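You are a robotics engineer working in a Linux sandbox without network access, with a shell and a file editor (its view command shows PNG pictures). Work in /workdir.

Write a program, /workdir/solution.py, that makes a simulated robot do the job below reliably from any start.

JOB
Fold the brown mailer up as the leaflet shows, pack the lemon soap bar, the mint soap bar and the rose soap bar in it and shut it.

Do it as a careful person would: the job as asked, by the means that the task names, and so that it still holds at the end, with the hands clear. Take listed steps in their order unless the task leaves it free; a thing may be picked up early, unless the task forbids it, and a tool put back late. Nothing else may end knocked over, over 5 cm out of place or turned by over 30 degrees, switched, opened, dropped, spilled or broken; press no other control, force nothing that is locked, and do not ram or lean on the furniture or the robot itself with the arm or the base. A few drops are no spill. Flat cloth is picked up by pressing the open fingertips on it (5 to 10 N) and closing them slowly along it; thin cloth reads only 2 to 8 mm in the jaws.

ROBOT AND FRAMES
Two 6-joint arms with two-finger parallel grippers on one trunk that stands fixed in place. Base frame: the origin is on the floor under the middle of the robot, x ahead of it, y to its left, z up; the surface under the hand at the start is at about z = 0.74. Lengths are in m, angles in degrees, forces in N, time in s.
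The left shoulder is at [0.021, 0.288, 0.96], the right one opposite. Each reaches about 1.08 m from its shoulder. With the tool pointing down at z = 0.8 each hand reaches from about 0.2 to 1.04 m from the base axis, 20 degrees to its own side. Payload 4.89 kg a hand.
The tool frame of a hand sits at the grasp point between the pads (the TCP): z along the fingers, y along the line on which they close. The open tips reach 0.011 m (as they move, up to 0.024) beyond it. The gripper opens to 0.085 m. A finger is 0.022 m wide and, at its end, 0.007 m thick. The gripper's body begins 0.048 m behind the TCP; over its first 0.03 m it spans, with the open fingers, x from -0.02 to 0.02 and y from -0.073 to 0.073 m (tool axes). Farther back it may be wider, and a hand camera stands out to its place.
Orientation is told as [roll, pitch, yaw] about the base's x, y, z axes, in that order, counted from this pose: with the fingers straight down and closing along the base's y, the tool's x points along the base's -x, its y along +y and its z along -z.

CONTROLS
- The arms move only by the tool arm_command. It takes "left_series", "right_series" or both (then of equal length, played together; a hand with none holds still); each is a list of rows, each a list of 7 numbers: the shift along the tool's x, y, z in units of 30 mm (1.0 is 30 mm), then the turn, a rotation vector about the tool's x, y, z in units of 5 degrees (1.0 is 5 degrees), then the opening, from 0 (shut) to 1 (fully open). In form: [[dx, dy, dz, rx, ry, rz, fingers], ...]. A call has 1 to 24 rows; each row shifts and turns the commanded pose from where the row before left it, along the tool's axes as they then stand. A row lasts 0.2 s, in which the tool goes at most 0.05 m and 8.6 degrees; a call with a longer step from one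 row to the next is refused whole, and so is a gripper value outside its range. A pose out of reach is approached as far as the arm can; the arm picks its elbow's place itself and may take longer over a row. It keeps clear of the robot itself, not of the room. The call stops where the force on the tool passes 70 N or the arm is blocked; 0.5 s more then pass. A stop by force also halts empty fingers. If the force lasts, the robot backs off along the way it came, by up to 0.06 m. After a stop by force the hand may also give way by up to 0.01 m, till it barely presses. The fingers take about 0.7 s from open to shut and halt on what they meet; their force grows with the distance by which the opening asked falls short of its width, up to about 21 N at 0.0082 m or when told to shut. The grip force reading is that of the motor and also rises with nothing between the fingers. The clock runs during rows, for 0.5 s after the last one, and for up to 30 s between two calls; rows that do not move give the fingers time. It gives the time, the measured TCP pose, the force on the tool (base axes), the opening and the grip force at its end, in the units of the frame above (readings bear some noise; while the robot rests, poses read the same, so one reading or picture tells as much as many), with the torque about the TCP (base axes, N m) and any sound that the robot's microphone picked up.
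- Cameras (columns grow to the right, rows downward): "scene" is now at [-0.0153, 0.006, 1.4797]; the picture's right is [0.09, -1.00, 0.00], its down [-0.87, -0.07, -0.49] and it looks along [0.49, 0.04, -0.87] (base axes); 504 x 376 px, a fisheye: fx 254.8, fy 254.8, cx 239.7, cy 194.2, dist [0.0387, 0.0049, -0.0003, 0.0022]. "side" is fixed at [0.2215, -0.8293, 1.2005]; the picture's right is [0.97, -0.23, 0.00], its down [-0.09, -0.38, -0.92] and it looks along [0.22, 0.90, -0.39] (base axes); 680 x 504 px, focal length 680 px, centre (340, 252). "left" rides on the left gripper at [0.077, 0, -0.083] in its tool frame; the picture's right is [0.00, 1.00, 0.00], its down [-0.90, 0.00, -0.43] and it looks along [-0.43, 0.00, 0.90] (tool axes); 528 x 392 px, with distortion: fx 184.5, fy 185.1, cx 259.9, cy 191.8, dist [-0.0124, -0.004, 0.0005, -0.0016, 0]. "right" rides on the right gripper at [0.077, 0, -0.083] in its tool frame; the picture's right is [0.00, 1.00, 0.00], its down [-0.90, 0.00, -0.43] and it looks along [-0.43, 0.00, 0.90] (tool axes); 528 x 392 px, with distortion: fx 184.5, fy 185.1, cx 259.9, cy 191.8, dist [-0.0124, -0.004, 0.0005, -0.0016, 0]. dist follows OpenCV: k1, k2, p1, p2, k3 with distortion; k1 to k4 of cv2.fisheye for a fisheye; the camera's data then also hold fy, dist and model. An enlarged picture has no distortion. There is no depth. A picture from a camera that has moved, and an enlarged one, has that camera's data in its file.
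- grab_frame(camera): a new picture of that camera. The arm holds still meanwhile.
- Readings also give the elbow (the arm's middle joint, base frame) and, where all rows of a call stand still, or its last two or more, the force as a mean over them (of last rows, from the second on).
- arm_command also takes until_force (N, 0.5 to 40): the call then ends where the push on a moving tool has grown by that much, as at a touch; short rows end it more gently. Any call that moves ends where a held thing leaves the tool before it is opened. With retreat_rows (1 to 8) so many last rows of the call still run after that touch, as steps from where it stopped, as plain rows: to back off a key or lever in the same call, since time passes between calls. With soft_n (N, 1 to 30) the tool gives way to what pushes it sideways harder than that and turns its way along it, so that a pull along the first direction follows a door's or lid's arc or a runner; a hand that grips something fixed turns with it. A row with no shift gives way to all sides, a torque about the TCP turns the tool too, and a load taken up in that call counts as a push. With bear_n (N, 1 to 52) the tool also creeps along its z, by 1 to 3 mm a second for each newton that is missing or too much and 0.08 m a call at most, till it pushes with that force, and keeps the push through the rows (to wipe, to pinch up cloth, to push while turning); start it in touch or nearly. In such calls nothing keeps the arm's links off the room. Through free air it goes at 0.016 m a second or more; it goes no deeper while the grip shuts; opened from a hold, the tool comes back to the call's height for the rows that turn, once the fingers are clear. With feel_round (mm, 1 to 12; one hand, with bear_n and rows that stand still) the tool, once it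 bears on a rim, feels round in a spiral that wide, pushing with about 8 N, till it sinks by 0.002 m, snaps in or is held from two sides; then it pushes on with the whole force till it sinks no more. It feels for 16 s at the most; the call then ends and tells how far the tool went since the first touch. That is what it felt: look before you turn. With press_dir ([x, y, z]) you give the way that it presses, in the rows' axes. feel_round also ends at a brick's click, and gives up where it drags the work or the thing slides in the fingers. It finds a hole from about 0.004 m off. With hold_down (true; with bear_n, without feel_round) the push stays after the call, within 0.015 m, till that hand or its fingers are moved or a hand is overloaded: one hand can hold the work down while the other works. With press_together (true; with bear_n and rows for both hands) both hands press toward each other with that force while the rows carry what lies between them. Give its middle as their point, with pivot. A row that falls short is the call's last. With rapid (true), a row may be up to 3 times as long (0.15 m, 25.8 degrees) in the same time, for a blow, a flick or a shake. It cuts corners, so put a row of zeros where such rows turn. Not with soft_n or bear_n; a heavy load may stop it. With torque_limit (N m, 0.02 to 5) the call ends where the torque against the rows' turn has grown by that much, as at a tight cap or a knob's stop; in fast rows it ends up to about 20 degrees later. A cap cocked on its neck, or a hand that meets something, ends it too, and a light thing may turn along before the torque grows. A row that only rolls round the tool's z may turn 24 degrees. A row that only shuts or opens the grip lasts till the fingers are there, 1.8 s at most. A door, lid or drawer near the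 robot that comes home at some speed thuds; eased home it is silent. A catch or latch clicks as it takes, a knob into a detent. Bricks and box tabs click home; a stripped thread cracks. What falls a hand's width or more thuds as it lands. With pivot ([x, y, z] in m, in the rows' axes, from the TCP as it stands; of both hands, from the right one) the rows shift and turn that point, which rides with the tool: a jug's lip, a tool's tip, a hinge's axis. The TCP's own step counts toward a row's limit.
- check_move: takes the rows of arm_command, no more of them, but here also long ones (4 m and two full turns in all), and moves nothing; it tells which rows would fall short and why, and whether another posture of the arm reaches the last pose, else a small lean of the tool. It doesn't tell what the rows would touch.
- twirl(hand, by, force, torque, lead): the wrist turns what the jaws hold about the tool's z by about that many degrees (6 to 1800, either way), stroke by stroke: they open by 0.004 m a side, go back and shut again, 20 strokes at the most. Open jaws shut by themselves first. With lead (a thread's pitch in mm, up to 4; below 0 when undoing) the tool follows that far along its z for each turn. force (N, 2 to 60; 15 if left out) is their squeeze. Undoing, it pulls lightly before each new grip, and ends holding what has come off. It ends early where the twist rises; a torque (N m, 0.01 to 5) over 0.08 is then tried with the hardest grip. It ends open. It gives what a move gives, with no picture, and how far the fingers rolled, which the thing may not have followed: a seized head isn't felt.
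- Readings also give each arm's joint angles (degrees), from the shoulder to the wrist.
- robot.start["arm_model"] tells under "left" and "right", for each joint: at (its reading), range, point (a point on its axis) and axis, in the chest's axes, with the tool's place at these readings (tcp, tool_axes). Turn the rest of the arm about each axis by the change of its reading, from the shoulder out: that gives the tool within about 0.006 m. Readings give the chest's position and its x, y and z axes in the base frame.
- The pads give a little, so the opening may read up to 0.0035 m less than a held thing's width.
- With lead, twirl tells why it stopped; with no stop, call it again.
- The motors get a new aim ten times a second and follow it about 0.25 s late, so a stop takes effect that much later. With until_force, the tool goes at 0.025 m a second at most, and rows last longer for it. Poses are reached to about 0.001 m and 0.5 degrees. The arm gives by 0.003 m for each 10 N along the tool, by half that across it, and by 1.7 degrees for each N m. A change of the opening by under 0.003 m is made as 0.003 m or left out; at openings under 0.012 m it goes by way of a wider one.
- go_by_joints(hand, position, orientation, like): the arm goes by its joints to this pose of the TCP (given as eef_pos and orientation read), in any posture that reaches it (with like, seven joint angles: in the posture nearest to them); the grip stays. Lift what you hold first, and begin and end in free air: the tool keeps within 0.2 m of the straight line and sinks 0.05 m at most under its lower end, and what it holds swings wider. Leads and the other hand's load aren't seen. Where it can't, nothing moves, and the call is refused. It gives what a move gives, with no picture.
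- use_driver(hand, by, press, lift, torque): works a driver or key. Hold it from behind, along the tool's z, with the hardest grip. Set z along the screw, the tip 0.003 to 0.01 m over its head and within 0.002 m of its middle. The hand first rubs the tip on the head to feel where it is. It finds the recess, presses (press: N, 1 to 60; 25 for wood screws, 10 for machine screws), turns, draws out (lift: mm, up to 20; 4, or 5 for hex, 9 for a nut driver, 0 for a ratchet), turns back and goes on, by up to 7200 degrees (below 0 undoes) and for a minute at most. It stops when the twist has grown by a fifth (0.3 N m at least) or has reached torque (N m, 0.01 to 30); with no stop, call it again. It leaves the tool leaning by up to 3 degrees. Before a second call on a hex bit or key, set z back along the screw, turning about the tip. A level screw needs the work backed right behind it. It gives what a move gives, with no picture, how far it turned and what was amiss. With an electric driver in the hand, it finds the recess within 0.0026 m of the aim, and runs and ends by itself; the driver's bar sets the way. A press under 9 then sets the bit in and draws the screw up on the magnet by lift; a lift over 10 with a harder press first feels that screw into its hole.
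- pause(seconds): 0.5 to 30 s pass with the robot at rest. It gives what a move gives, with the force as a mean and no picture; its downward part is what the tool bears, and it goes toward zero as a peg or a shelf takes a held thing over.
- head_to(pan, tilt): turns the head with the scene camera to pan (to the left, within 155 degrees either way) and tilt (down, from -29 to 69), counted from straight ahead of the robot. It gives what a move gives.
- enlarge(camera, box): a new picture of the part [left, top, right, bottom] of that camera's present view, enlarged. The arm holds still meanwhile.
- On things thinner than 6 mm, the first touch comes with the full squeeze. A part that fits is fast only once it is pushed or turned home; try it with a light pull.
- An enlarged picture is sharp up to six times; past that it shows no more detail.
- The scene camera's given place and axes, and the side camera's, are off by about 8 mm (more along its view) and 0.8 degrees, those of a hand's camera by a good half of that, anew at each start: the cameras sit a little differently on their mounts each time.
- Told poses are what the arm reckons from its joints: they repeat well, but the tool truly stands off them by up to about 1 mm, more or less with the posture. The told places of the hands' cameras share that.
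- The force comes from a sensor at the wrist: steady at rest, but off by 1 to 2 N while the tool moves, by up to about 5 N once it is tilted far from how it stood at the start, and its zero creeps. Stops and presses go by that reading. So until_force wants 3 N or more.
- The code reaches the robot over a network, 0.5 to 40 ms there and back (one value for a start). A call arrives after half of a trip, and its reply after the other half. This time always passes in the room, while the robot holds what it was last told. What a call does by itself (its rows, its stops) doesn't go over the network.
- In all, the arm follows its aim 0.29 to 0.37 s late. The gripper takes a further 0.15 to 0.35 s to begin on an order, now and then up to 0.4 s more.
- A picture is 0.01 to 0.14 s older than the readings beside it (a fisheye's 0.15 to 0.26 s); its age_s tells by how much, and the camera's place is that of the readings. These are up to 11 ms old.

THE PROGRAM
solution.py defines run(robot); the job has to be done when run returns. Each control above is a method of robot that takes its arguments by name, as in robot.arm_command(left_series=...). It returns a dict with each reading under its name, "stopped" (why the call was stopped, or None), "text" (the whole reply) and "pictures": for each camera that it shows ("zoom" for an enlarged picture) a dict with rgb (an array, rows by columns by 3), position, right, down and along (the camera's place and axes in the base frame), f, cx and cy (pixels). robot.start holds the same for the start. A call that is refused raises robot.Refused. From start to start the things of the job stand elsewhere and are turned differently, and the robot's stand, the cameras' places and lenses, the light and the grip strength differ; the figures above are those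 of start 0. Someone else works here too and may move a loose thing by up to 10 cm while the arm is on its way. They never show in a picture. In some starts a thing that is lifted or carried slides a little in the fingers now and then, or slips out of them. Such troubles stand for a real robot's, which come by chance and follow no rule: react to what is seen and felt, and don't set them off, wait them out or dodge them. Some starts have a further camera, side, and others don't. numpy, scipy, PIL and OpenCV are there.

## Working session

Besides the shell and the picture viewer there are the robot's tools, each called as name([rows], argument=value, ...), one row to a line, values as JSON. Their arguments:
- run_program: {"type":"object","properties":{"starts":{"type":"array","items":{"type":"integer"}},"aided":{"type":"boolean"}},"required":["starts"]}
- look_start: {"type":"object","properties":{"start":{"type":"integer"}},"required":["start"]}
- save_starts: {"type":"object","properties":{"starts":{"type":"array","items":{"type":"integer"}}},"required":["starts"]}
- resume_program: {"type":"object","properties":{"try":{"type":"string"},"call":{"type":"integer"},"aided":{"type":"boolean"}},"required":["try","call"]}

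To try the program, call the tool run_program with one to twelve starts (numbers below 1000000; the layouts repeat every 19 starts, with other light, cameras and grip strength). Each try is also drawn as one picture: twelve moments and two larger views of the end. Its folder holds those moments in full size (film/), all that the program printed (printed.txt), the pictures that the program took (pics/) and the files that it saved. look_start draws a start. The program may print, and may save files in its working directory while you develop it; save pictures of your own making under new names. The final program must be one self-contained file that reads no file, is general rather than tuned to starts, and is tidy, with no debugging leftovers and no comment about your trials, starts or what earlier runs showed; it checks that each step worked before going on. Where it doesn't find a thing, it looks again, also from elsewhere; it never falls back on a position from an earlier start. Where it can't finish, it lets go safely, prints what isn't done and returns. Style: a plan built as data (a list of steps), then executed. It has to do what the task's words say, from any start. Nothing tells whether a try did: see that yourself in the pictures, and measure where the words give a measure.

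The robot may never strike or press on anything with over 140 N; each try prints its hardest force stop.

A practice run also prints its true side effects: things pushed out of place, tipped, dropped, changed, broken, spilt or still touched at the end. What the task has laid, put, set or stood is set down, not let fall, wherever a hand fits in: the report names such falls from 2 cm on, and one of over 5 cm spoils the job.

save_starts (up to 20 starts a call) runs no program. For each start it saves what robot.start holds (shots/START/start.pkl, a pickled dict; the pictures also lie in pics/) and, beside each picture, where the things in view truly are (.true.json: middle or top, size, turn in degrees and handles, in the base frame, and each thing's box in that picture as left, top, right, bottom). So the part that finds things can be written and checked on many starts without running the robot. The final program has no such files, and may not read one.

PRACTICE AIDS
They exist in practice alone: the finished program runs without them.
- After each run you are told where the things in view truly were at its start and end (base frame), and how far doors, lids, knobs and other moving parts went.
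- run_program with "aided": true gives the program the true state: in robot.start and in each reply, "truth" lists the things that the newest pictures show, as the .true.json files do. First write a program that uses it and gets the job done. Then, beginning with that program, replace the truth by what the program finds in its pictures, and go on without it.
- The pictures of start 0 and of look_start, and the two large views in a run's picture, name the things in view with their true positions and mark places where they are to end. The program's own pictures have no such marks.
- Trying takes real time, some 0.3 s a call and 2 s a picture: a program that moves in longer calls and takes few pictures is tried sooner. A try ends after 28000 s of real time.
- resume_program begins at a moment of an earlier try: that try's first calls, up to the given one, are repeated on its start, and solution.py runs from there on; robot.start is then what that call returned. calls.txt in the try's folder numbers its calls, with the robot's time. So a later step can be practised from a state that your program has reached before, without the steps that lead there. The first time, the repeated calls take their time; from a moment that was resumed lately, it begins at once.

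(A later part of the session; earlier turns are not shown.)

```bash
cd /workdir && cat src/e_job* src/f_a_survey* src/f_t_bars*
```

```text
# ---------------------------------------------------------------- what the robot knows, and how it looks and holds

PARKED = {side: Pose(np.array([420., -320 * side, 950]), DOWN, 0.) for side in HAND}
WELL_SEEN = .5

# How a hand holds the card down: the keys that lead there, the key where it touches, how much deeper it aims
# and how far along v, to brace the card against the other hand's push.
Hold = namedtuple('Hold', 'approach spot depth brace', defaults=(0,))


def raised(key, height):
    return (*key[:2], key[2] + height, *key[3:])


class Job:
    def __init__(self, robot):
        self.robot, self.arms = robot, Arms(robot)
        self.cameras = {name: Camera(name) for name in MOUNT_SPREAD}
        self.wide = self.mailer = self.clutter = self.workplace = None
        self.bars = {}

    @property
    def frame(self):
        return self.mailer.frame

    def go(self, side, keys, **options):
        return self.arms.move({side: self.frame.path(keys, side)}, **options)

    def force(self, side):
        """The force on a hand in the mailer's axes."""
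        return self.arms.force(side) @ self.frame.R

    def nearer_hand(self, v):
        """The side whose arm is nearer to a point on the mailer's middle line."""
        return 1 if self.frame.point(0, v)[1] < 0 else -1

    def park(self):
        self.arms.move({side: [pose] for side, pose in PARKED.items()})

    def grab(self, name):
        self.arms.wait(.5)
        return Picture(self.cameras[name], self.robot.grab_frame(camera=name)['pictures'][name])

    def zoom(self, centre, radius):
        """An enlarged scene picture of what lies within a radius of a point."""
        pixel, (rows, columns) = self.wide.project(centre), self.wide.shape
        half = radius * self.wide.data['f'] / np.linalg.norm(centre - self.wide.position)
        left, top = np.clip(pixel - half, 0, [columns - 2 * half, rows - 2 * half])
        box = [int(left), int(top), int(left + 2 * half), int(top + 2 * half)]
        return Picture(self.cameras['scene'], self.robot.enlarge(camera='scene', box=box)['pictures']['zoom'])

    def view_from(self, side, key):
        """A picture from a hand, which goes there from its parking place and back."""
        self.go(side, [key])
        picture = self.grab(HAND[side])
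        self.arms.move({side: [PARKED[side]]})
        return picture

    def locate(self, expected):
        """Fit the mailer in the expected shape to a new scene picture, searching for it if it is not where it was."""
        boxed = all(expected.angles[part(side, 'outer wall')] > 80 for side in HAND)
        loose = [name for name, slab in zip(PANELS, expected.slabs) if slab[:, 2].max() > self.frame.origin[2] + 70]
        for turn in (20, 60, 180):
            picture = self.zoom(expected.frame.point(0, 50, 20), 170 if boxed else 260)
            fitted, share = fit([picture], expected, loose)
            if share > WELL_SEEN:
                self.mailer = self.mailer.moved(fitted.frame)
                return picture, fitted
            expected = search_mailer(self.grab('scene'), expected, 160, turn) or expected
        raise Trouble('the mailer is not seen in the shape that it should have')

    def look(self):
        """Bring the mailer's place up to date; returns how far its corners have moved."""
        before = self.frame
        self.locate(self.mailer)
        return max(np.linalg.norm(self.frame.point(u, 0) - before.point(u, 0)) for u in (-90, 90))

    def confirm(self, creases, views=()):
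        """Check in pictures that creases now rest at {name: angle}; the first one is the step's aim."""
        picture, fitted = self.locate(self.mailer.folded(creases))
        pictures = [picture] + [self.view_from(*view) for view in views]
        name = next(iter(creases))
        angle = gauge(pictures, fitted.folded({name: creases[name]}), name)
        if abs(angle - creases[name]) > 20:
            self.mailer = self.mailer.folded({name: angle})
            raise Trouble(f'the {name} stands at {angle:.0f} degrees instead of {creases[name]}')
        self.mailer = self.mailer.folded(creases)

    def hold(self, side, hold, look=True):
        """Press the card down with one hand, and make sure that it is where it was seen."""
        self.go(side, hold.approach)
        if self.go(side, [raised(hold.spot, 9)], guard=7):
            raise Trouble('something is in the way of the holding hand')
        u, v, w, *rest = hold.spot
        self.go(side, [raised(hold.spot, height) for height in (6, 3, 0, -3)] + [(u, v + hold.brace, w - hold.depth, *rest)])
        if self.force(side)[2] < 9:
            raise Trouble('the holding hand finds nothing to press on')
        if look and self.look() > 6:
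            raise Trouble('the mailer has moved')

    def release(self, side, hold):
        self.go(side, [raised(hold.spot, 6)] + hold.approach[::-1])

    def feel_level(self, side, key):
        """Touch the flat card at a key; returns how much higher than believed this hand finds it there."""
        self.go(side, [raised(key, 30), raised(key, 7)])
        touched = self.go(side, [raised(key, -6)], step=2, guard=4)
        level = self.frame.local(self.arms.measured(side).tip)[2] - key[2]
        if not touched or abs(level) > 4:
            raise Trouble('the flat card is not felt where it should be')
        self.go(side, [raised(key, 12)])
        return level

    def withdraw(self):
        """Let go, and take both hands out of wherever they are to their parking places; a holding hand goes last."""
        bench = self.frame.origin[2]
        for side in sorted(HAND, key=lambda side: self.force(side)[2]):
            if self.arms.reply[HAND[side] + '_grasp_force'] > 8 and self.arms.measured(side).width > BAR_WIDTH - 4:
                self.arms.move({side: [at_height(self.arms.aim[side], bench + 8)]}, step=3, guard=5)
            pose = self.arms.measured(side)
            u, v, w = self.frame.local(pose.tip)
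            if w > 240:
                continue
            pose = pose._replace(width=min(pose.width + 20, 85) if pose.width > 1.5 else 0)
            beside = 100 < abs(u) < 160 and abs(v) < 110 and w < 170
            clear = pose._replace(tip=self.frame.point(190 * np.sign(u), v, w + 20)) if beside else backed(pose, 70)
            for way in ([pose] * 4 + [backed(pose, 12), clear], [at_height(clear, bench + 260)]):
                with suppress(Trouble):
                    self.arms.move({side: way}, step=12)
        self.park()


# ---------------------------------------------------------------- finding the things

CALIBRATION_VIEWS = [(90, -50, 150, 0, -60), (-60, -20, 150, 0, 0), (40, 40, 150, 0, 60)]
PLATFORM_EDGE = 172
BLANK_MIDDLE = np.array([0., 50.])
BAR_BLOCK = np.array([(-BAR_WIDTH / 2, -BAR_LENGTH / 2, -BAR_HEIGHT), (BAR_WIDTH / 2, BAR_LENGTH / 2, 0)])


def grid_of(*axes):
    return np.stack(np.meshgrid(*axes), -1).reshape(-1, len(axes))


class Clutter:
    """How far each spot of the bench is from anything that stands on it, other than the blank and the bars."""

    CENTRE, HALF, CELL = np.array([450., 0.]), 600, 4

    def __init__(self, picture, blank, bars):
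        view, grid = picture.top_view(np.append(self.CENTRE, blank.frame.origin[2]), self.HALF, self.CELL)
        view, pixels, x, y = cv2.GaussianBlur(view, (0, 0), 1), picture.project(grid), grid[..., 0], grid[..., 1]
        red, green, blue = np.moveaxis(view / picture.camera.bench, -1, 0)
        card = picture.camera.card / picture.camera.bench
        bench = (red < (card[0] / card[1]) ** .25 * green) & (blue < 1.25 * green)
        top = bench & (pick(picture.classes[1], pixels) > .5) & (x > PLATFORM_EDGE + 15)
        self.front_edge = x[top.sum(1) > 70].min()
        ends = (top[abs(x[:, 0] - self.front_edge - 250) < 230].mean(0) < .15) & (y[0] < blank.frame.origin[1] - 150)
        self.right_edge = y[0, ends].max(initial=y.min() + 60)

        beyond = self.right_edge - y
        grey = np.median(view[(abs(beyond - 35) < 15) & (abs(x - self.front_edge - 250) < 180)], axis=0)
        next_bench = (abs(beyond) < 16) | (beyond > 0) & (abs(view / grey - 1).max(-1) < .25) & (abs(unit(view) - unit(grey)).max(-1) < .04)
        things = [*blank.slabs, *[bar.origin + grid_of(*BAR_BLOCK.T) @ bar.R.T for bar in bars.values()]]
        covered = cv2.dilate(silhouette(picture.shape, [picture.project(thing) for thing in things]), np.ones((7, 7)))
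        free = bench | next_bench | (pick(np.float32(covered), pixels) > .5) | (x < self.front_edge + 20 + 55 * (beyond > 0))
        free = cv2.medianBlur(np.uint8(free & (x > PLATFORM_EDGE)), 3)
        inside, outside = (cv2.distanceTransform(mask, cv2.DIST_L2, 5) for mask in (free, 1 - free))
        self.room = (inside - outside) * self.CELL

    def distance(self, points):
        cells = np.clip(np.rint((points[..., :2] - self.CENTRE + self.HALF) / self.CELL), 0, len(self.room) - 1).astype(int)
        return self.room[cells[..., 0], cells[..., 1]]

    def footing(self, points):
        """The same, for what has to stay on this side of the seam between the benches."""
        return np.minimum(self.distance(points), points[..., 1] - self.right_edge)


def see_bars(job):
    """Note where the scene camera shows the bars lying on the bench."""
    centres = [np.array([520, job.frame.origin[1] + y, job.frame.origin[2] + BAR_HEIGHT]) for y in (-210, 210)]
    pictures = [job.zoom(centre, 290) for centre in centres]
    for name in BAR_HUES:
        strength, bar = max((search_bar(picture, name, centre, 270, 2.) for picture, centre in zip(pictures, centres)),
                            key=lambda found: found[0])
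        if strength > BAR_SEEN:
            job.bars[name] = bar


def survey(job):
    """Find the blank, feel the bench's height, calibrate the cameras on the blank, and map what else is there."""
    job.park()
    height = job.frame.origin[2] if job.mailer else 740.
    for pan in (0, 20, -20):
        job.robot.head_to(pan=pan, tilt=60)
        job.wide = job.grab('scene')
        job.mailer = search_mailer(job.wide, Mailer(Frame(*(420 * cos_sin(pan)), height, -90)), 300, 180)
        if job.mailer:
            break
    else:
        raise Trouble('the blank is not in sight')

    above = Frame(*job.frame.point(*BLANK_MIDDLE), -90)
    job.arms.move({1: [above.pose(0, 0, 150), above.pose(0, 0, 35)]})
    if not job.arms.move({1: [above.pose(0, 0, -30)]}, step=2, guard=5):
        raise Trouble('no surface is felt under the hand')
    above.origin[2] = job.arms.measured(1).tip[2] - CARD
    job.mailer = job.mailer.moved(Frame(*job.frame.origin[:2], above.origin[2], job.frame.yaw))
    job.arms.move({1: [above.pose(0, 0, 150)]})

    pictures = []
    for side in HAND:
        for key in CALIBRATION_VIEWS:
            job.arms.move({side: [above.pose(*key, side=side)]})
            pictures.append(job.grab(HAND[side]))
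        job.park()
    job.wide = job.grab('scene')
    pictures.append(job.zoom(above.origin, 260))
    for picture in pictures[1::3] + pictures[-1:]:
        picture.learn_colours(job.mailer)
    job.mailer, _ = fit(pictures[-1:], job.mailer)
    job.mailer, share = fit(pictures, job.mailer, cameras=list(job.cameras.values()), reaches=(24, 20, 16, 10, 6, 4, 4))
    if share < .75:
        raise Trouble('the pictures do not agree on where the blank lies')
    see_bars(job)
    job.clutter = Clutter(job.wide, job.mailer, job.bars)


# ---------------------------------------------------------------- handling the bars

GRIP_HEIGHT, SAFE_HEIGHT = 8, 260
SQUEEZED, LOOSE, OPEN = -8, 5, 17
ARM_BASES = {side: np.array([60., -420 * side]) for side in HAND}
WRIST_LENGTH, LEAST_REACH = 262, 295

# What the jaws span and how the hand leans. Only the packing grasp fits into the mailer with its lid standing.
Grasp = namedtuple('Grasp', 'span lean')
PACKING_GRASP = Grasp(BAR_WIDTH, -10)
OTHER_GRASPS = [Grasp(span, lean) for span in (BAR_WIDTH, BAR_LENGTH) for lean in (-35, 0, 35)]

# `start` is the frame of the grasp on the bench, `stops` are the frames and heights that the bar then passes.
Carry = namedtuple('Carry', 'side grasp start stops')

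# The hand and the bar in it as balls: x, y, height over the fingertips, radius, and how far y follows the opening.
HAND_BALLS = np.array([(x, y * sign, height, radius, follows * sign) for sign in (-1, 1) for x, y, height, radius, follows in (
    (-27, 14, 5, 10, 0), (27, 14, 5, 10, 0), (0, 3, 12, 11, .5), (0, 12, 50, 17, .5), (0, 43, 90, 20, .1))]
                      + [(0, 0, 120, 42, 0), (0, 0, 190, 45, 0), (76, 0, 122, 34, 0), (-34, 0, 122, 30, 0)], float)


def shortfall(distances, wanted):
    """The squares of what the distances lack, summed over the last axis."""
    return (np.maximum(0, wanted - distances) ** 2).sum(-1)


def block_distance(points, R, shift, corners):
    local = (points - shift) @ R
    return np.linalg.norm(np.maximum(0, np.maximum(corners.min(0) - local, local - corners.max(0))), axis=-1)


def grip_pose(grasp, frame, w=GRIP_HEIGHT, gap=SQUEEZED):
    return frame.pose(0, 0, w, min(grasp.span + gap, 85), lean_v=grasp.lean)


def approach(grasp, frame):
    """High over a bar, hovering over it, and with the open jaws round it."""
    around = grip_pose(grasp, frame, gap=OPEN)
    return [at_height(backed(around, 72), frame.origin[2] + SAFE_HEIGHT), backed(around, 72), around]


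def way_of(carry):
    return [grip_pose(carry.grasp, frame, w) for frame, w in carry.stops]


def tightness(job, carry):
    """How close the hand comes to the mailer, the other bars, the clutter and its own arm's base."""
    way = approach(carry.grasp, carry.start) + way_of(carry)
    poses = track_along(way[0], way[1:], 20)
    x, y, height, radii, follows = HAND_BALLS.T
    balls = np.array([pose.tip + np.c_[x, y + follows * pose.width, -height] @ pose.R.T for pose in poses])
    blocks = [(*job.mailer.placings[name], RIMS[name][0]) for name in PANELS] + [(bar.R, bar.origin, BAR_BLOCK) for bar in job.bars.values()]
    gaps = np.min([block_distance(balls, *block) for block in blocks], axis=0) - radii
    low = np.where(balls[..., 2] - radii < job.frame.origin[2] + 100, .3, .03)
    wrists = np.array([backed(pose, WRIST_LENGTH).tip[:2] for pose in poses])
    return (shortfall(gaps, 16).sum() + 30 * shortfall(gaps.min(0), 1)
            + (low * np.maximum(0, 8 + radii - job.clutter.distance(balls)) ** 2).sum()
            + shortfall(np.linalg.norm(wrists - ARM_BASES[carry.side], axis=1), LEAST_REACH))


def best_carry(job, bar, routes, grasps):
    """Of all ways to take a bar, and all `routes` from there, the one with the most room and the least height."""
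    side, best = 1 if job.frame.local(bar.origin)[0] > 0 else -1, (np.inf, None)
    for grasp in grasps:
        for yaw in (bar.yaw + 90 * (grasp.span == BAR_LENGTH)) % 180 - np.array([0, 180, 360]):
            start = Frame(*bar.origin[:2], job.frame.origin[2], yaw)
            for stops in routes(side, grasp, start) if abs(yaw + 90) < 160 else []:
                carry = Carry(side, grasp, start, stops)
                cost = 1500 * (grasp != PACKING_GRASP) + 3 * stops[0][1] + .5 * abs(yaw + 90) + .2 * sum(
                    np.linalg.norm(a.origin - b.origin) + abs(a.yaw - b.yaw) for (a, _), (b, _) in zip(stops, stops[1:]))
                if cost < best[0]:
                    best = min(best, (cost + tightness(job, carry), carry), key=lambda plan: plan[0])
    return best[1]


def bar_in(picture, name, centre, distance):
    strength, bar = search_bar(picture, name, centre, distance, 1. if distance < 130 else 2.)
    return bar if strength > BAR_SEEN else None


def find_bar(job, name):
    """Look for a bar with the scene camera, and then from the hands, all over the bench."""
    job.park()
    see_bars(job)
    for side, u, v in [(side, u, v) for u, v in ((0, 190), (190, 190), (240, 20), (0, 0)) for side in HAND]:
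        if name not in job.bars:
            picture = job.view_from(side, (u, v - 30, SAFE_HEIGHT, 0, 0, 0, 0))
            bar = bar_in(picture, name, job.frame.point(side * u, v, BAR_HEIGHT), 200)
            job.bars.update({name: bar} if bar else {})
    if name not in job.bars:
        raise Trouble(f'the {name} bar is not in sight')


def hover_over(job, name, routes, grasps):
    """Bring a hand over a bar, following it if it has been moved; returns the plan for carrying it."""
    for _ in range(4):
        if name not in job.bars:
            find_bar(job, name)
        believed = job.bars.pop(name)
        first = best_carry(job, believed, routes, grasps)
        high, hovering, _ = approach(first.grasp, first.start)
        job.arms.move({first.side: [at_height(job.arms.aim[first.side], high.tip[2]), high, hovering]})
        bar = bar_in(job.grab(HAND[first.side]), name, believed.origin, 110)
        if bar and np.linalg.norm(bar.origin - believed.origin) < 15:
            carry = best_carry(job, bar, routes, [first.grasp])
            if carry.side == first.side and abs(carry.start.yaw - first.start.yaw) < 20:
                return carry
        job.bars.update({name: bar} if bar else {})
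        job.arms.move({first.side: [high, at_height(PARKED[first.side], high.tip[2])]})
    raise Trouble(f'the {name} bar is not where it was seen')


def take_bar(job, name, routes, grasps=(PACKING_GRASP, *OTHER_GRASPS)):
    """Grip a bar and carry it along the best of the routes."""
    carry = hover_over(job, name, routes, grasps)
    side, around = carry.side, grip_pose(carry.grasp, carry.start, gap=OPEN)
    job.arms.move({side: [backed(around, 45)]})
    if job.arms.move({side: [around]}, guard=6):
        raise Trouble(f'the fingers do not get round the {name} bar')
    job.arms.move({side: [grip_pose(carry.grasp, carry.start, gap=gap) for gap in (10, 2) + (SQUEEZED,) * 4]})
    if abs(job.arms.measured(side).width - carry.grasp.span) > 4:
        raise Trouble(f'the {name} bar is not between the fingers')
    job.arms.move({side: way_of(carry)}, carrying=True)
    return carry


def set_down(job, name, carry):
    """Lay the bar in the hand on the bench at the end of its route."""
    side, grasp, (frame, _) = carry.side, carry.grasp, carry.stops[-1]
    job.arms.move({side: [grip_pose(grasp, frame, 25)]}, carrying=True)
    job.arms.move({side: [grip_pose(grasp, frame, GRIP_HEIGHT - 2)]}, step=3, guard=5, carrying=True)
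    high, hovering, around = approach(grasp, frame)
    job.arms.move({side: [job.arms.aim[side]._replace(width=around.width)] * 4 + [hovering, high]})
    job.bars[name] = Frame(*frame.point(0, 0, BAR_HEIGHT), frame.yaw + 90 * (grasp.span == BAR_LENGTH))
```

```bash
cd /workdir && cat src/f_u_room* src/g_fold*
```

```text
# ---------------------------------------------------------------- making room to work
# A place of the blank is (x, y, yaw).

def both_sides(spots):
    return np.vstack([spots, np.array(spots) * [-1, 1]])


# In the mailer's frame: where the right wrist comes nearest to its arm's base; the room that the hands need beside
# the blank, low down (fingers) and higher up (knuckles and camera); and where a fingertip can press to drag it.
WRIST_SPOTS = np.array([(335, 48), (353, 100), (280, -12), (202, -55), (170, -89), (90, -135), (-20, -179)])
FINGER_SPOTS = both_sides([(245, -12), (255, -12), (165, 80), (175, 40), (10, 290), (135, -110)])
BODY_SPOTS = both_sides([(280, -12), (305, -12), (280, 38), (10, 312)])
FRONT_SPOTS = both_sides([(35, -125)])
DRAG_SPOTS = both_sides([(195, 0), (125, 0), (114, -80), (45, -83), (108, 166), (40, 242)])
BLANK_SPOTS = np.vstack([spots for _, rim, _ in RIMS.values() for spots in (rim[::3, :2], rim[:, :2].mean(0))])

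# Dragging fingertips creep over the card: they start this share of the way behind their spots and end as far ahead.
CREEP = .14
ON_FLAT_SIDE = Hold([(190, -20, 170, 0, 0, 4, 0), (134, -8, 80, 0, 0, 4, 0), (128, -8, 30, 0, 0, 4, 0)], (125, -8, CARD, 0, 0, 4, 0), 1.7)
ON_WALL = Hold([(180, -40, 170, 0, 45, 8, 0), (112, -22, 110, 0, 90, 15, 0), (102, -22, 88, 0, 90, 15, 0)],
               (97, -22, 65.5, 0, 90, 15, 0), 13)


def place_of(frame):
    return np.array([*frame.origin[:2], (frame.yaw + 270) % 360 - 270])


def spots_at(places, spots):
    """Where spots (u, v) of the mailer come to lie for each of many places."""
    c, s = cos_sin(places[..., 2, None])
    u, v = np.transpose(spots)
    return places[..., None, :2] + np.stack([c * u - s * v, s * u + c * v], -1)


def slide(start, ends, shares):
    """Places on the way from a start to each of the ends; the blank's middle goes straight."""
    places = start + (ends[..., None, :] - start) * shares[:, None]
    first, last = (spots_at(place, [BLANK_MIDDLE])[..., 0, :] for place in (start, ends))
    middles = first + (last - first)[..., None, :] * shares[:, None]
    places[..., :2] += middles - spots_at(places, [BLANK_MIDDLE])[..., 0, :]
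    return places


def bar_distance(bar, points):
    return (abs((points - bar.origin[:2]) @ bar.R[:2, :2]) - BAR_BLOCK[1, :2]).max(-1)


def crowding(job, places, needs):
    """How much the clutter and the bars are in the way of (spots, margin). A bar counts less, as it can be moved."""
    needs = [(spots_at(places, spots), margin) for spots, margin in needs]
    cost = sum(3 * shortfall(job.clutter.footing(points), margin) for points, margin in needs)
    for bar in job.bars.values():
        cost = cost + np.minimum(700, sum(3 * shortfall(bar_distance(bar, points), margin) for points, margin in needs))
    return cost


def awkwardness(job, places):
    """How badly the blank would lie for the work at each place: crowded, at the bench's edge or near an arm's base."""
    cost = crowding(job, places, [(BLANK_SPOTS, 8), (FINGER_SPOTS, 15)])
    cost += .3 * shortfall(job.clutter.distance(spots_at(places, BODY_SPOTS)), 15)
    cost += 10 * shortfall(spots_at(places, FRONT_SPOTS)[..., 0], job.clutter.front_edge + 12)
    for side in HAND:
        reaches = np.linalg.norm(spots_at(places, WRIST_SPOTS * [side, 1]) - ARM_BASES[side], axis=-1)
        cost += shortfall(reaches, LEAST_REACH + 10) + 25 * shortfall(reaches, LEAST_REACH - 3)
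    return cost


def next_place(job, slack):
    """Where to drag the blank next, or None if it lies well enough."""
    now = place_of(job.frame)
    places = grid_of(np.arange(320., 601, 10), np.arange(-150., 151, 10), np.arange(-110., -69, 5))
    costs = awkwardness(job, places) + .02 * (((places - now) * [1, 1, 3 * (abs(now[2] + 90) < 45)]) ** 2).sum(1)
    if awkwardness(job, now) < costs.min() + slack:
        return None
    goal = places[np.argmin(costs)]
    stages = np.ceil(abs(goal[2] - now[2]) / 36)
    if stages <= 1:
        return goal
    ends = slide(now, goal, np.array([1 / stages])) + grid_of(np.arange(-80., 81, 8), np.arange(-80., 81, 8), [0])
    costs = crowding(job, slide(now, ends, np.linspace(.25, 1, 4)), [(BLANK_SPOTS, 8)]).mean(1)
    return ends[np.argmin(costs + .02 * ((ends - ends.mean(0)) ** 2).sum(1))]


def set_aside(job, name, needed):
    """Move a bar to the nearest spot that is clear of the needed points and leaves room to take it again."""
    spots = job.bars[name].origin[:2] + grid_of(np.arange(-240., 241, 12), np.arange(-240., 241, 12))
    gaps = [np.linalg.norm(spots[:, None] - needed, axis=-1).min(1), job.clutter.footing(spots), spots[:, 0] - job.clutter.front_edge]
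    gaps += [bar_distance(bar, spots) for other, bar in job.bars.items() if other != name]
    spot = spots[np.argmin(shortfall(np.transpose(gaps), 60) + .01 * ((spots - spots.mean(0)) ** 2).sum(1))]

    def routes(side, grasp, start):
        return [[(start, 36), (Frame(*spot, start.origin[2], start.yaw), 36)]]

    set_down(job, name, take_bar(job, name, routes))
    job.park()


def holds_on_blank(now, end):
    """Where to put a fingertip of each hand on the flat blank: far apart, and far from the arms' bases."""
    def merit(spots):
        way = spots_at(slide(now, end, np.linspace(0, 1, 5)), spots)
        reach = np.linalg.norm(way - list(ARM_BASES.values()), axis=-1).min()
        span = way[:, 1] - way[:, 0]
        return min(reach, 440) + 3 * min(np.linalg.norm(span[0]), 270) + 2 * min(span[:, 1].min(), 110)

    spots = max(([right, left] for right in DRAG_SPOTS for left in DRAG_SPOTS), key=merit)
    keys = {side: (side * u, v, CARD, 0, -side * (90 + (now[2] + end[2]) / 2), 4, 0) for side, (u, v) in zip(HAND, spots)}
    return {side: ON_FLAT_SIDE._replace(approach=[raised(key, 150), raised(key, 35)], spot=key) for side, key in keys.items()}


def drag(job, end, holds, longest):
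    """Slide and turn the mailer toward a place with both hands pressing lightly on it, by `longest` at the most."""
    def move(frames, keys, **options):
        return job.arms.move({side: [pose for frame in frames for pose in frame.path(keys(hold), side)]
                              for side, hold in holds.items()}, **options)

    now, spots = place_of(job.frame), [(side * hold.spot[0], hold.spot[1]) for side, hold in holds.items()]
    share = longest / max(longest, *np.linalg.norm(spots_at(end, spots) - spots_at(now, spots), axis=1))
    *frames, last = (Frame(x, y, job.frame.origin[2], yaw)
                     for x, y, yaw in slide(now, end, share * np.append(np.linspace(-CREEP, 1 + CREEP, 8), 1)))
    move(frames[:1], lambda hold: hold.approach)
    if move(frames[:1], lambda hold: [raised(hold.spot, 9)], guard=7):
        raise Trouble('something lies on the mailer')
    move(frames[:1], lambda hold: [raised(hold.spot, height) for height in (4, 0, -hold.depth, -hold.depth)])
    move(frames, lambda hold: [raised(hold.spot, -hold.depth)], step=5, guard=40)
    job.arms.move({side: [backed(job.arms.aim[side], 8)] + last.path(hold.approach[::-1], side) for side, hold in holds.items()})
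    job.mailer = job.mailer.moved(last)
    job.park()


def make_room(job):
    """Drag the blank, if need be, to where both hands can work all round it, and move bars out of the way."""
    for turn in range(1, 16):
        now, end = place_of(job.frame), next_place(job, min(250 * turn, 750))
        places = slide(now, now if end is None else end, np.linspace(0, 1, 8))
        swept, fingers = spots_at(places[1:], BLANK_SPOTS).reshape(-1, 2), spots_at(places[-1], FINGER_SPOTS)
        in_the_way = [name for name, bar in job.bars.items()
                      if bar_distance(bar, swept).min() < -3 or end is None and bar_distance(bar, fingers).min() < 11]
        if in_the_way:
            set_aside(job, in_the_way[0], np.vstack([swept, fingers]))
        elif end is None:
            job.workplace = now
            return
        else:
            drag(job, end, holds_on_blank(now, end), 105)
        job.look()
        see_bars(job)
    raise Trouble('the blank does not come to lie where there is room')


def bring_back(job):
    """Slide the partly folded mailer back to its place if it has strayed to where the hands lack room."""
    walls = [side for side in HAND if job.mailer.angles[part(side, 'outer wall')] > 80]
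    holds = {side: ON_WALL._replace(depth=5) if side in walls else ON_FLAT_SIDE for side in HAND}
    for _ in range(ATTEMPTS):
        if awkwardness(job, place_of(job.frame)) < awkwardness(job, job.workplace) + 1500:
            return
        drag(job, job.workplace, holds, 35 if walls else 90)
        job.look()


# ---------------------------------------------------------------- walls and ears
# Keys are (u, v, w, width, spin, lean_u, lean_v) for the right hand. Card springs back to about 0.6 of the angle
# that it was held at, so each crease is bent well past its aim and kept there for a while.

CREASING_TIME = 12
HOME_PRESS, HARDEST_PRESS = 28, 53
DOUBLE_WALL = 86.2, 93.2

BESIDE_FRONT = Hold([(40, 40, 150, 0, 0, 25, 15), (-18, 28, 35, 0, 0, 25, 15)], (-18, 28, CARD, 0, 0, 25, 15), 10.7, -4)
ON_LID = Hold([(150, 70, 120, 0, 0, 15, -5), (20, 132, 40, 0, 0, 28, -14)], (20, 132, CARD, 0, 0, 28, -14), 9.7)
ON_SIDE = Hold([(192, 0, 110, 56, 90, 5, 0), (192, 0, 35, 56, 90, 5, 0)], (192, 0, CARD, 56, 90, 5, 0), 9.7)
ON_BASE = Hold([(110, -20, 170, 0, 37, 8, -4), (43, -10, 92, 0, 37, 14, -7), (30, -4, 40, 0, 37, 14, -7)],
               (21, 1, CARD, 0, 37, 14, -7), 6.7)

BACK_EAR = [(175, 36, 60, 85, 90, 10, -4), (163, 38, 24, 85, 90, 13, -7), (138, 38, 18, 85, 90, 18, -8),
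            (139, 22, 25, 46, 90, 19, -9), (136, 9, 32, 32, 90, 15, -14), (127, 6, 36, 20, 90, 10, -21),
            (112, 9, 38, 14, 90, 7, -21), (97, 12, 37, 14, 90, 7, -20), (92, 15, 32, 14, 85, 9, -20),
            (85, 20, 23, 0, 58, 10, -20), (74, 23, 14, 0, 45, 10, -19), (63, 30, 13, 0, 45, 8, -20)]
FRONT_EAR = [(142, -100, 66, 0, 45, 8, 8), (137, -98, 18, 0, 45, 10, 8), (136, -64, 17, 0, 45, 14, 8),
             (130, -48, 16, 0, 45, 16, 8), (119, -35, 16, 0, 45, 18, 8), (104, -26, 15, 0, 45, 20, 9),
             (88, -23, 15, 0, 45, 21, 10), (74, -22, 15, 0, 45, 20, 11), (61, -26, 15, 0, 45, 18, 12)]


def both(name, angle):
    return {part(side, name): angle for side in HAND}


def on_face(angle, along):
    """A point on the outer face of a panel bent up by an angle: how far out from the crease, and how high."""
    c, s = cos_sin(angle)
    return along * c + CARD / 2 * s, along * s + CARD / 2 * (1 - c)


def in_front(u, out, w, lean):
    """The key that puts the shut fingers' near edge that far out from the front wall's crease."""
    c, s = cos_sin(lean)
    return u, -51.7 - out - 11 * c, w - 11 * s, 0, 0, 0, -lean


def behind(u, out, w, lean, crease=51.7):
    """The same for the creases toward the lid."""
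    c, s = cos_sin(lean)
    return u, crease + out + 7 * c, w - 7 * s, 0, 90, 0, lean


def lift_edge(job, side, key, length):
    """Raise the edge of a flat panel by pushing against it, which leaves it bent enough to get under."""
    def go(points):
        job.go(side, [key(out, w + level) for out, w in points])

    level, radius = job.feel_level(side, key(length - 12, CARD)), length - 4
    go([(length + 6, w) for w in (12, 6, 2, 0, -.6)] + [(length + gap, -.6) for gap in (5, 3, 1, -1, -4)])
    go([(radius, w) for w in (.5, 2.5, 5)])
    radius -= np.clip((11 - abs(job.force(side)[1])) / 2.5, -2, 3)
    go([radius * cos_sin(angle) for angle in (6, 13, 21, 29, 36)])
    go([(radius + 1) * cos_sin(26), (radius + 3) * cos_sin(16), (length + 4, 12), (length + 4, 3.5)])


def fold_front_wall(job):
    length, side = 61.5, -job.nearer_hand(-130)

    def key(out, w, lean=-4):
        return in_front(28, out, w, lean)

    def under(angle):
        c, s = cos_sin(angle)
        return key(length * c + CARD / 2 * s - np.interp(angle, [45, 70], [2, 0]),
                   max(3, length * s - np.interp(angle, [55, 90], [7, 14])))

    over = [key(*on_face(angle, 48), lean) for angle, lean in ((105, 0), (120, 3), (135, 8), (146, 10), (156, 10))]
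    job.hold(-side, BESIDE_FRONT)
    job.go(side, [(140, -100, 200, 0, 0, 0, 4), key(length - 12, 100)])
    lift_edge(job, side, key, length)
    job.go(side, [under(angle) for angle in (9, 18, 28, 40, 52, 64, 77, 90)] + over)
    job.arms.wait(CREASING_TIME)
    job.go(side, over[-2::-1] + [key(*on_face(90, 48), 3), key(*on_face(72, 48), 3), key(35, 60, 0), key(40, 110, 0),
                                 (150, -60, 170, 0, 10, 0, 0)])
    job.release(-side, BESIDE_FRONT)


def raise_back(job):
    """Stand the tuck flap up, pinch it and draw lid and back wall up by it."""
    length, crease, side = 57, 214.2, job.nearer_hand(270)

    def key(out, w):
        return behind(-10, out, w, -8, crease)

    def far_pad(out, w, width):
        return -10, crease + out - width / 2, w, width, 90, 0, 0

    def pull(angle, width=0):
        out, w = 162.5 * cos_sin(angle)
        return -10, 51.7 + out, w + 33, width, 90, 0, 0

    edge = {angle: length * cos_sin(angle) for angle in (10, 20, 32, 45, 58, 70, 78)}
    job.hold(-side, ON_LID)
    job.go(side, [(170, 150, 130, 0, 70, 0, 0), (110, 260, 110, 0, 90, 0, -8), key(length - 12, 70)])
    lift_edge(job, side, key, length)
    job.go(side, [key(length + 11, 4), key(length + 11, 32)] + [far_pad(length + 5, 36, 70)] * 2 + [far_pad(length + 5, 12, 70), far_pad(length + 4, 4.5, 70)]
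           + [far_pad(edge[angle][0] - 1, max(4.5, edge[angle][1] - 7), 70) for angle in (10, 20, 32, 45, 58)]
           + [far_pad(edge[70][0], 42, 50), far_pad(edge[78][0], 36, 25)] + [far_pad(0, 33, 0)] * 3)
    if not 1.2 < job.arms.measured(side).width < 8:
        raise Trouble('the tuck flap is not between the fingers')
    job.release(-side, ON_LID)
    job.hold(-side, ON_SIDE, look=False)
    job.go(side, [pull(angle) for angle in (3, *range(10, 131, 10), 136)])
    job.arms.wait(4)
    job.go(side, [pull(angle) for angle in (125, 115, 105, 95, 85, 77)] + [pull(77, 30)] * 3
           + [raised(pull(77, 30), 60), (200, 60, 260, 0, 30, 0, 0)])
    job.release(-side, ON_SIDE)


def crease_back_wall(job):
    side = job.nearer_hand(270)
    over = [behind(-10, *on_face(angle, 48), lean)
            for angle, lean in ((66, 38), (80, 36), (92, 32), (106, 24), (122, 15), (136, 8), (146, 5), (157, 5))]
    job.hold(-side, ON_SIDE)
    job.go(side, [(210, 100, 250, 0, 60, 0, 0), (60, 175, 240, 0, 90, 0, 0), (-10, 180, 150, 0, 90, 0, 15),
                  (-10, 140, 60, 0, 90, 0, 25)] + over[:2])
    job.go(side, over[2:])
    job.arms.wait(CREASING_TIME)
    job.go(side, over[-2:0:-1] + [(-10, 125, 60, 0, 90, 0, 20), (10, 150, 80, 0, 90, 0, 5), (200, 150, 110, 0, 90, 0, 0),
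                                  (230, 100, 200, 0, 60, 0, 0)])
    job.release(-side, ON_SIDE)


def fold_back_ear(job, side):
    job.hold(-side, ON_BASE)
    job.go(side, [(215, 20, 130, 40, 70, 0, 0)] + BACK_EAR[:3])
    job.go(side, BACK_EAR[3:5], step=8)
    job.go(side, BACK_EAR[5:9], step=10)
    job.go(side, BACK_EAR[9:])
    job.arms.wait(CREASING_TIME)
    job.go(side, [BACK_EAR[-2], (88, 21, 14, 0, 45, 14, -17), (102, 20, 16, 0, 48, 14, -16), (122, 8, 20, 0, 45, 12, -12),
                  (155, -10, 40, 0, 45, 8, -4), (175, -25, 80, 0, 45, 6, 2), (230, -25, 150, 0, 30, 0, 0)])
    job.release(-side, ON_BASE)


def fold_front_ear(job, side):
    job.hold(-side, ON_BASE)
    job.go(side, [(190, -85, 130, 0, 45, 5, 8)] + FRONT_EAR[:7])
    job.go(side, FRONT_EAR[7:])
    job.arms.wait(CREASING_TIME)
    job.go(side, FRONT_EAR[-2:-5:-1] + [(125, -15, 20, 0, 45, 16, 4), (155, -10, 50, 0, 30, 10, 0), (200, -20, 150, 0, 0, 5, 0)])
    job.release(-side, ON_BASE)


def square_walls(job):
    """Push the front and back walls upright again: folding the ears leans them out."""
    side = job.nearer_hand(270)
    job.hold(-side, ON_BASE)
    job.go(side, [(150, -100, 130, 0, 0, 0, 0), in_front(60, 40, 90, 0), in_front(60, 40, 50, 0)]
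           + [in_front(60, *on_face(angle, 52), 6) for angle in (70, 80, 88, 93)])
    job.go(side, [in_front(60, *on_face(80, 52), 6), in_front(60, 25, 55, 0), in_front(60, 25, 100, 0), (190, -40, 120, 0, 45, 0, 0)])
    job.go(side, [(205, 40, 110, 0, 90, 0, 0), (205, 190, 110, 0, 90, 0, 10), (100, 200, 75, 0, 90, 0, 25), (40, 170, 60, 0, 90, 0, 35)]
           + [behind(40, *on_face(angle, 54), lean) for angle, lean in ((52, 44), (65, 40), (78, 34), (87, 32), (93, 32))])
    job.go(side, [behind(40, *on_face(80, 54), 32), (40, 125, 60, 0, 90, 0, 20), (60, 150, 80, 0, 90, 0, 5),
                  (205, 150, 110, 0, 90, 0, 0), (230, 100, 200, 0, 60, 0, 0)])
    job.release(-side, ON_BASE)


def raise_side_wall(job, side):
    """Curl the far edge of the side up, then carry it over until the outer wall stands."""
    def go(points, lean):
        job.go(side, [(u + 7, -12, w + level, 0, 0, lean, 0) for u, w in points])

    job.go(side, [(217, -12, 130, 0, 0, -6, 0)])
    level = job.feel_level(side, (217, -12, CARD + .7, 0, 0, -6, 0))
    go([(233.5, 12), (233.5, 6), (233.5, 2.5), (233, .7), (232, .1), (230.5, .1), (227.5, .1), (225.5, .1), (224, .1)], -6)
    go([(224, 1.5), (224, 3), (223.6, 6), (222.2, 12), (219, 22), (213, 33), (205, 44), (197, 52), (187, 59)], -6)
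    go([(202, 48), (215, 38), (228, 28), (236, 20)], -6)
    go([(236, 4)], 8)
    job.go(side, [(u + 7, -12, w, 0, 0, np.interp(u, [88, 110, 133, 154], [0, 4, 4, 8]), 0) for u, w in (
        (223, 5), (217, 12), (210, 21), (200, 33), (187, 48), (172, 63), (154, 76), (133, 86), (110, 92), (88, 95), (66, 96), (47, 92))])


def astride(inner, outer, w, tilt=1.):
    """The key that has one pad at u = inner and the other at u = outer."""
    return (inner + outer) / 2, 33 * tilt - 12, w, outer - inner, 0, 0, -36 * tilt


def press_tab_home(job, side):
    """Squeeze the inner wall against the outer one and press both down; returns whether the tab clicks."""
    clicks = job.arms.clicks
    job.go(side, [astride(75, 97, 29), astride(78, 97, 27)] + [astride(82, 97, 25)] * 2 + [astride(*DOUBLE_WALL, 24)] * 3)
    for w in range(12, -13, -4):
        enough = HOME_PRESS if job.arms.clicks > clicks else HARDEST_PRESS
        job.go(side, [astride(*DOUBLE_WALL, w)] * 2, step=3)
        if job.force(side)[2] > enough:
            break
    job.go(side, [astride(*DOUBLE_WALL, 14)])
    return job.arms.clicks > clicks


def roll_side_wall(job, side):
    """With the jaws astride of the side, roll the inner wall in and lock it."""
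    job.go(side, [astride(*key) for key in ((54, 75, 92, 0), (54, 95, 92, 0), (54, 112, 92, 0), (54, 112, 92, 0), (49, 110, 78, .2),
                                            (48, 108, 66, .4), (50, 104, 56, .6), (53, 98, 48, .8))], step=10)
    job.go(side, [astride(62, 97, 39), astride(70, 97, 33)], step=10)
    # The box must be free to line itself up between the jaws.
    job.go(-side, [raised(ON_BASE.spot, 7)])
    for _ in range(ATTEMPTS):
        if press_tab_home(job, side):
            break
        job.go(side, [astride(79, 97, 16)] * 3 + [astride(72, 97, 31)] * 2, step=10)
    else:
        job.go(-side, [raised(ON_BASE.spot, -ON_BASE.depth)], step=4)
    job.go(side, [astride(79, 100, 16)] * 3
           + [astride(79, 100, 50, .6), astride(79, 100, 90, 0), (110, -12, 130, 20, 0, 0, 0), (200, -20, 180, 0, 0, 0, 0)])


def fold_side(job, side):
    job.hold(-side, ON_BASE)
    raise_side_wall(job, side)
    roll_side_wall(job, side)
    job.release(-side, ON_BASE)
```

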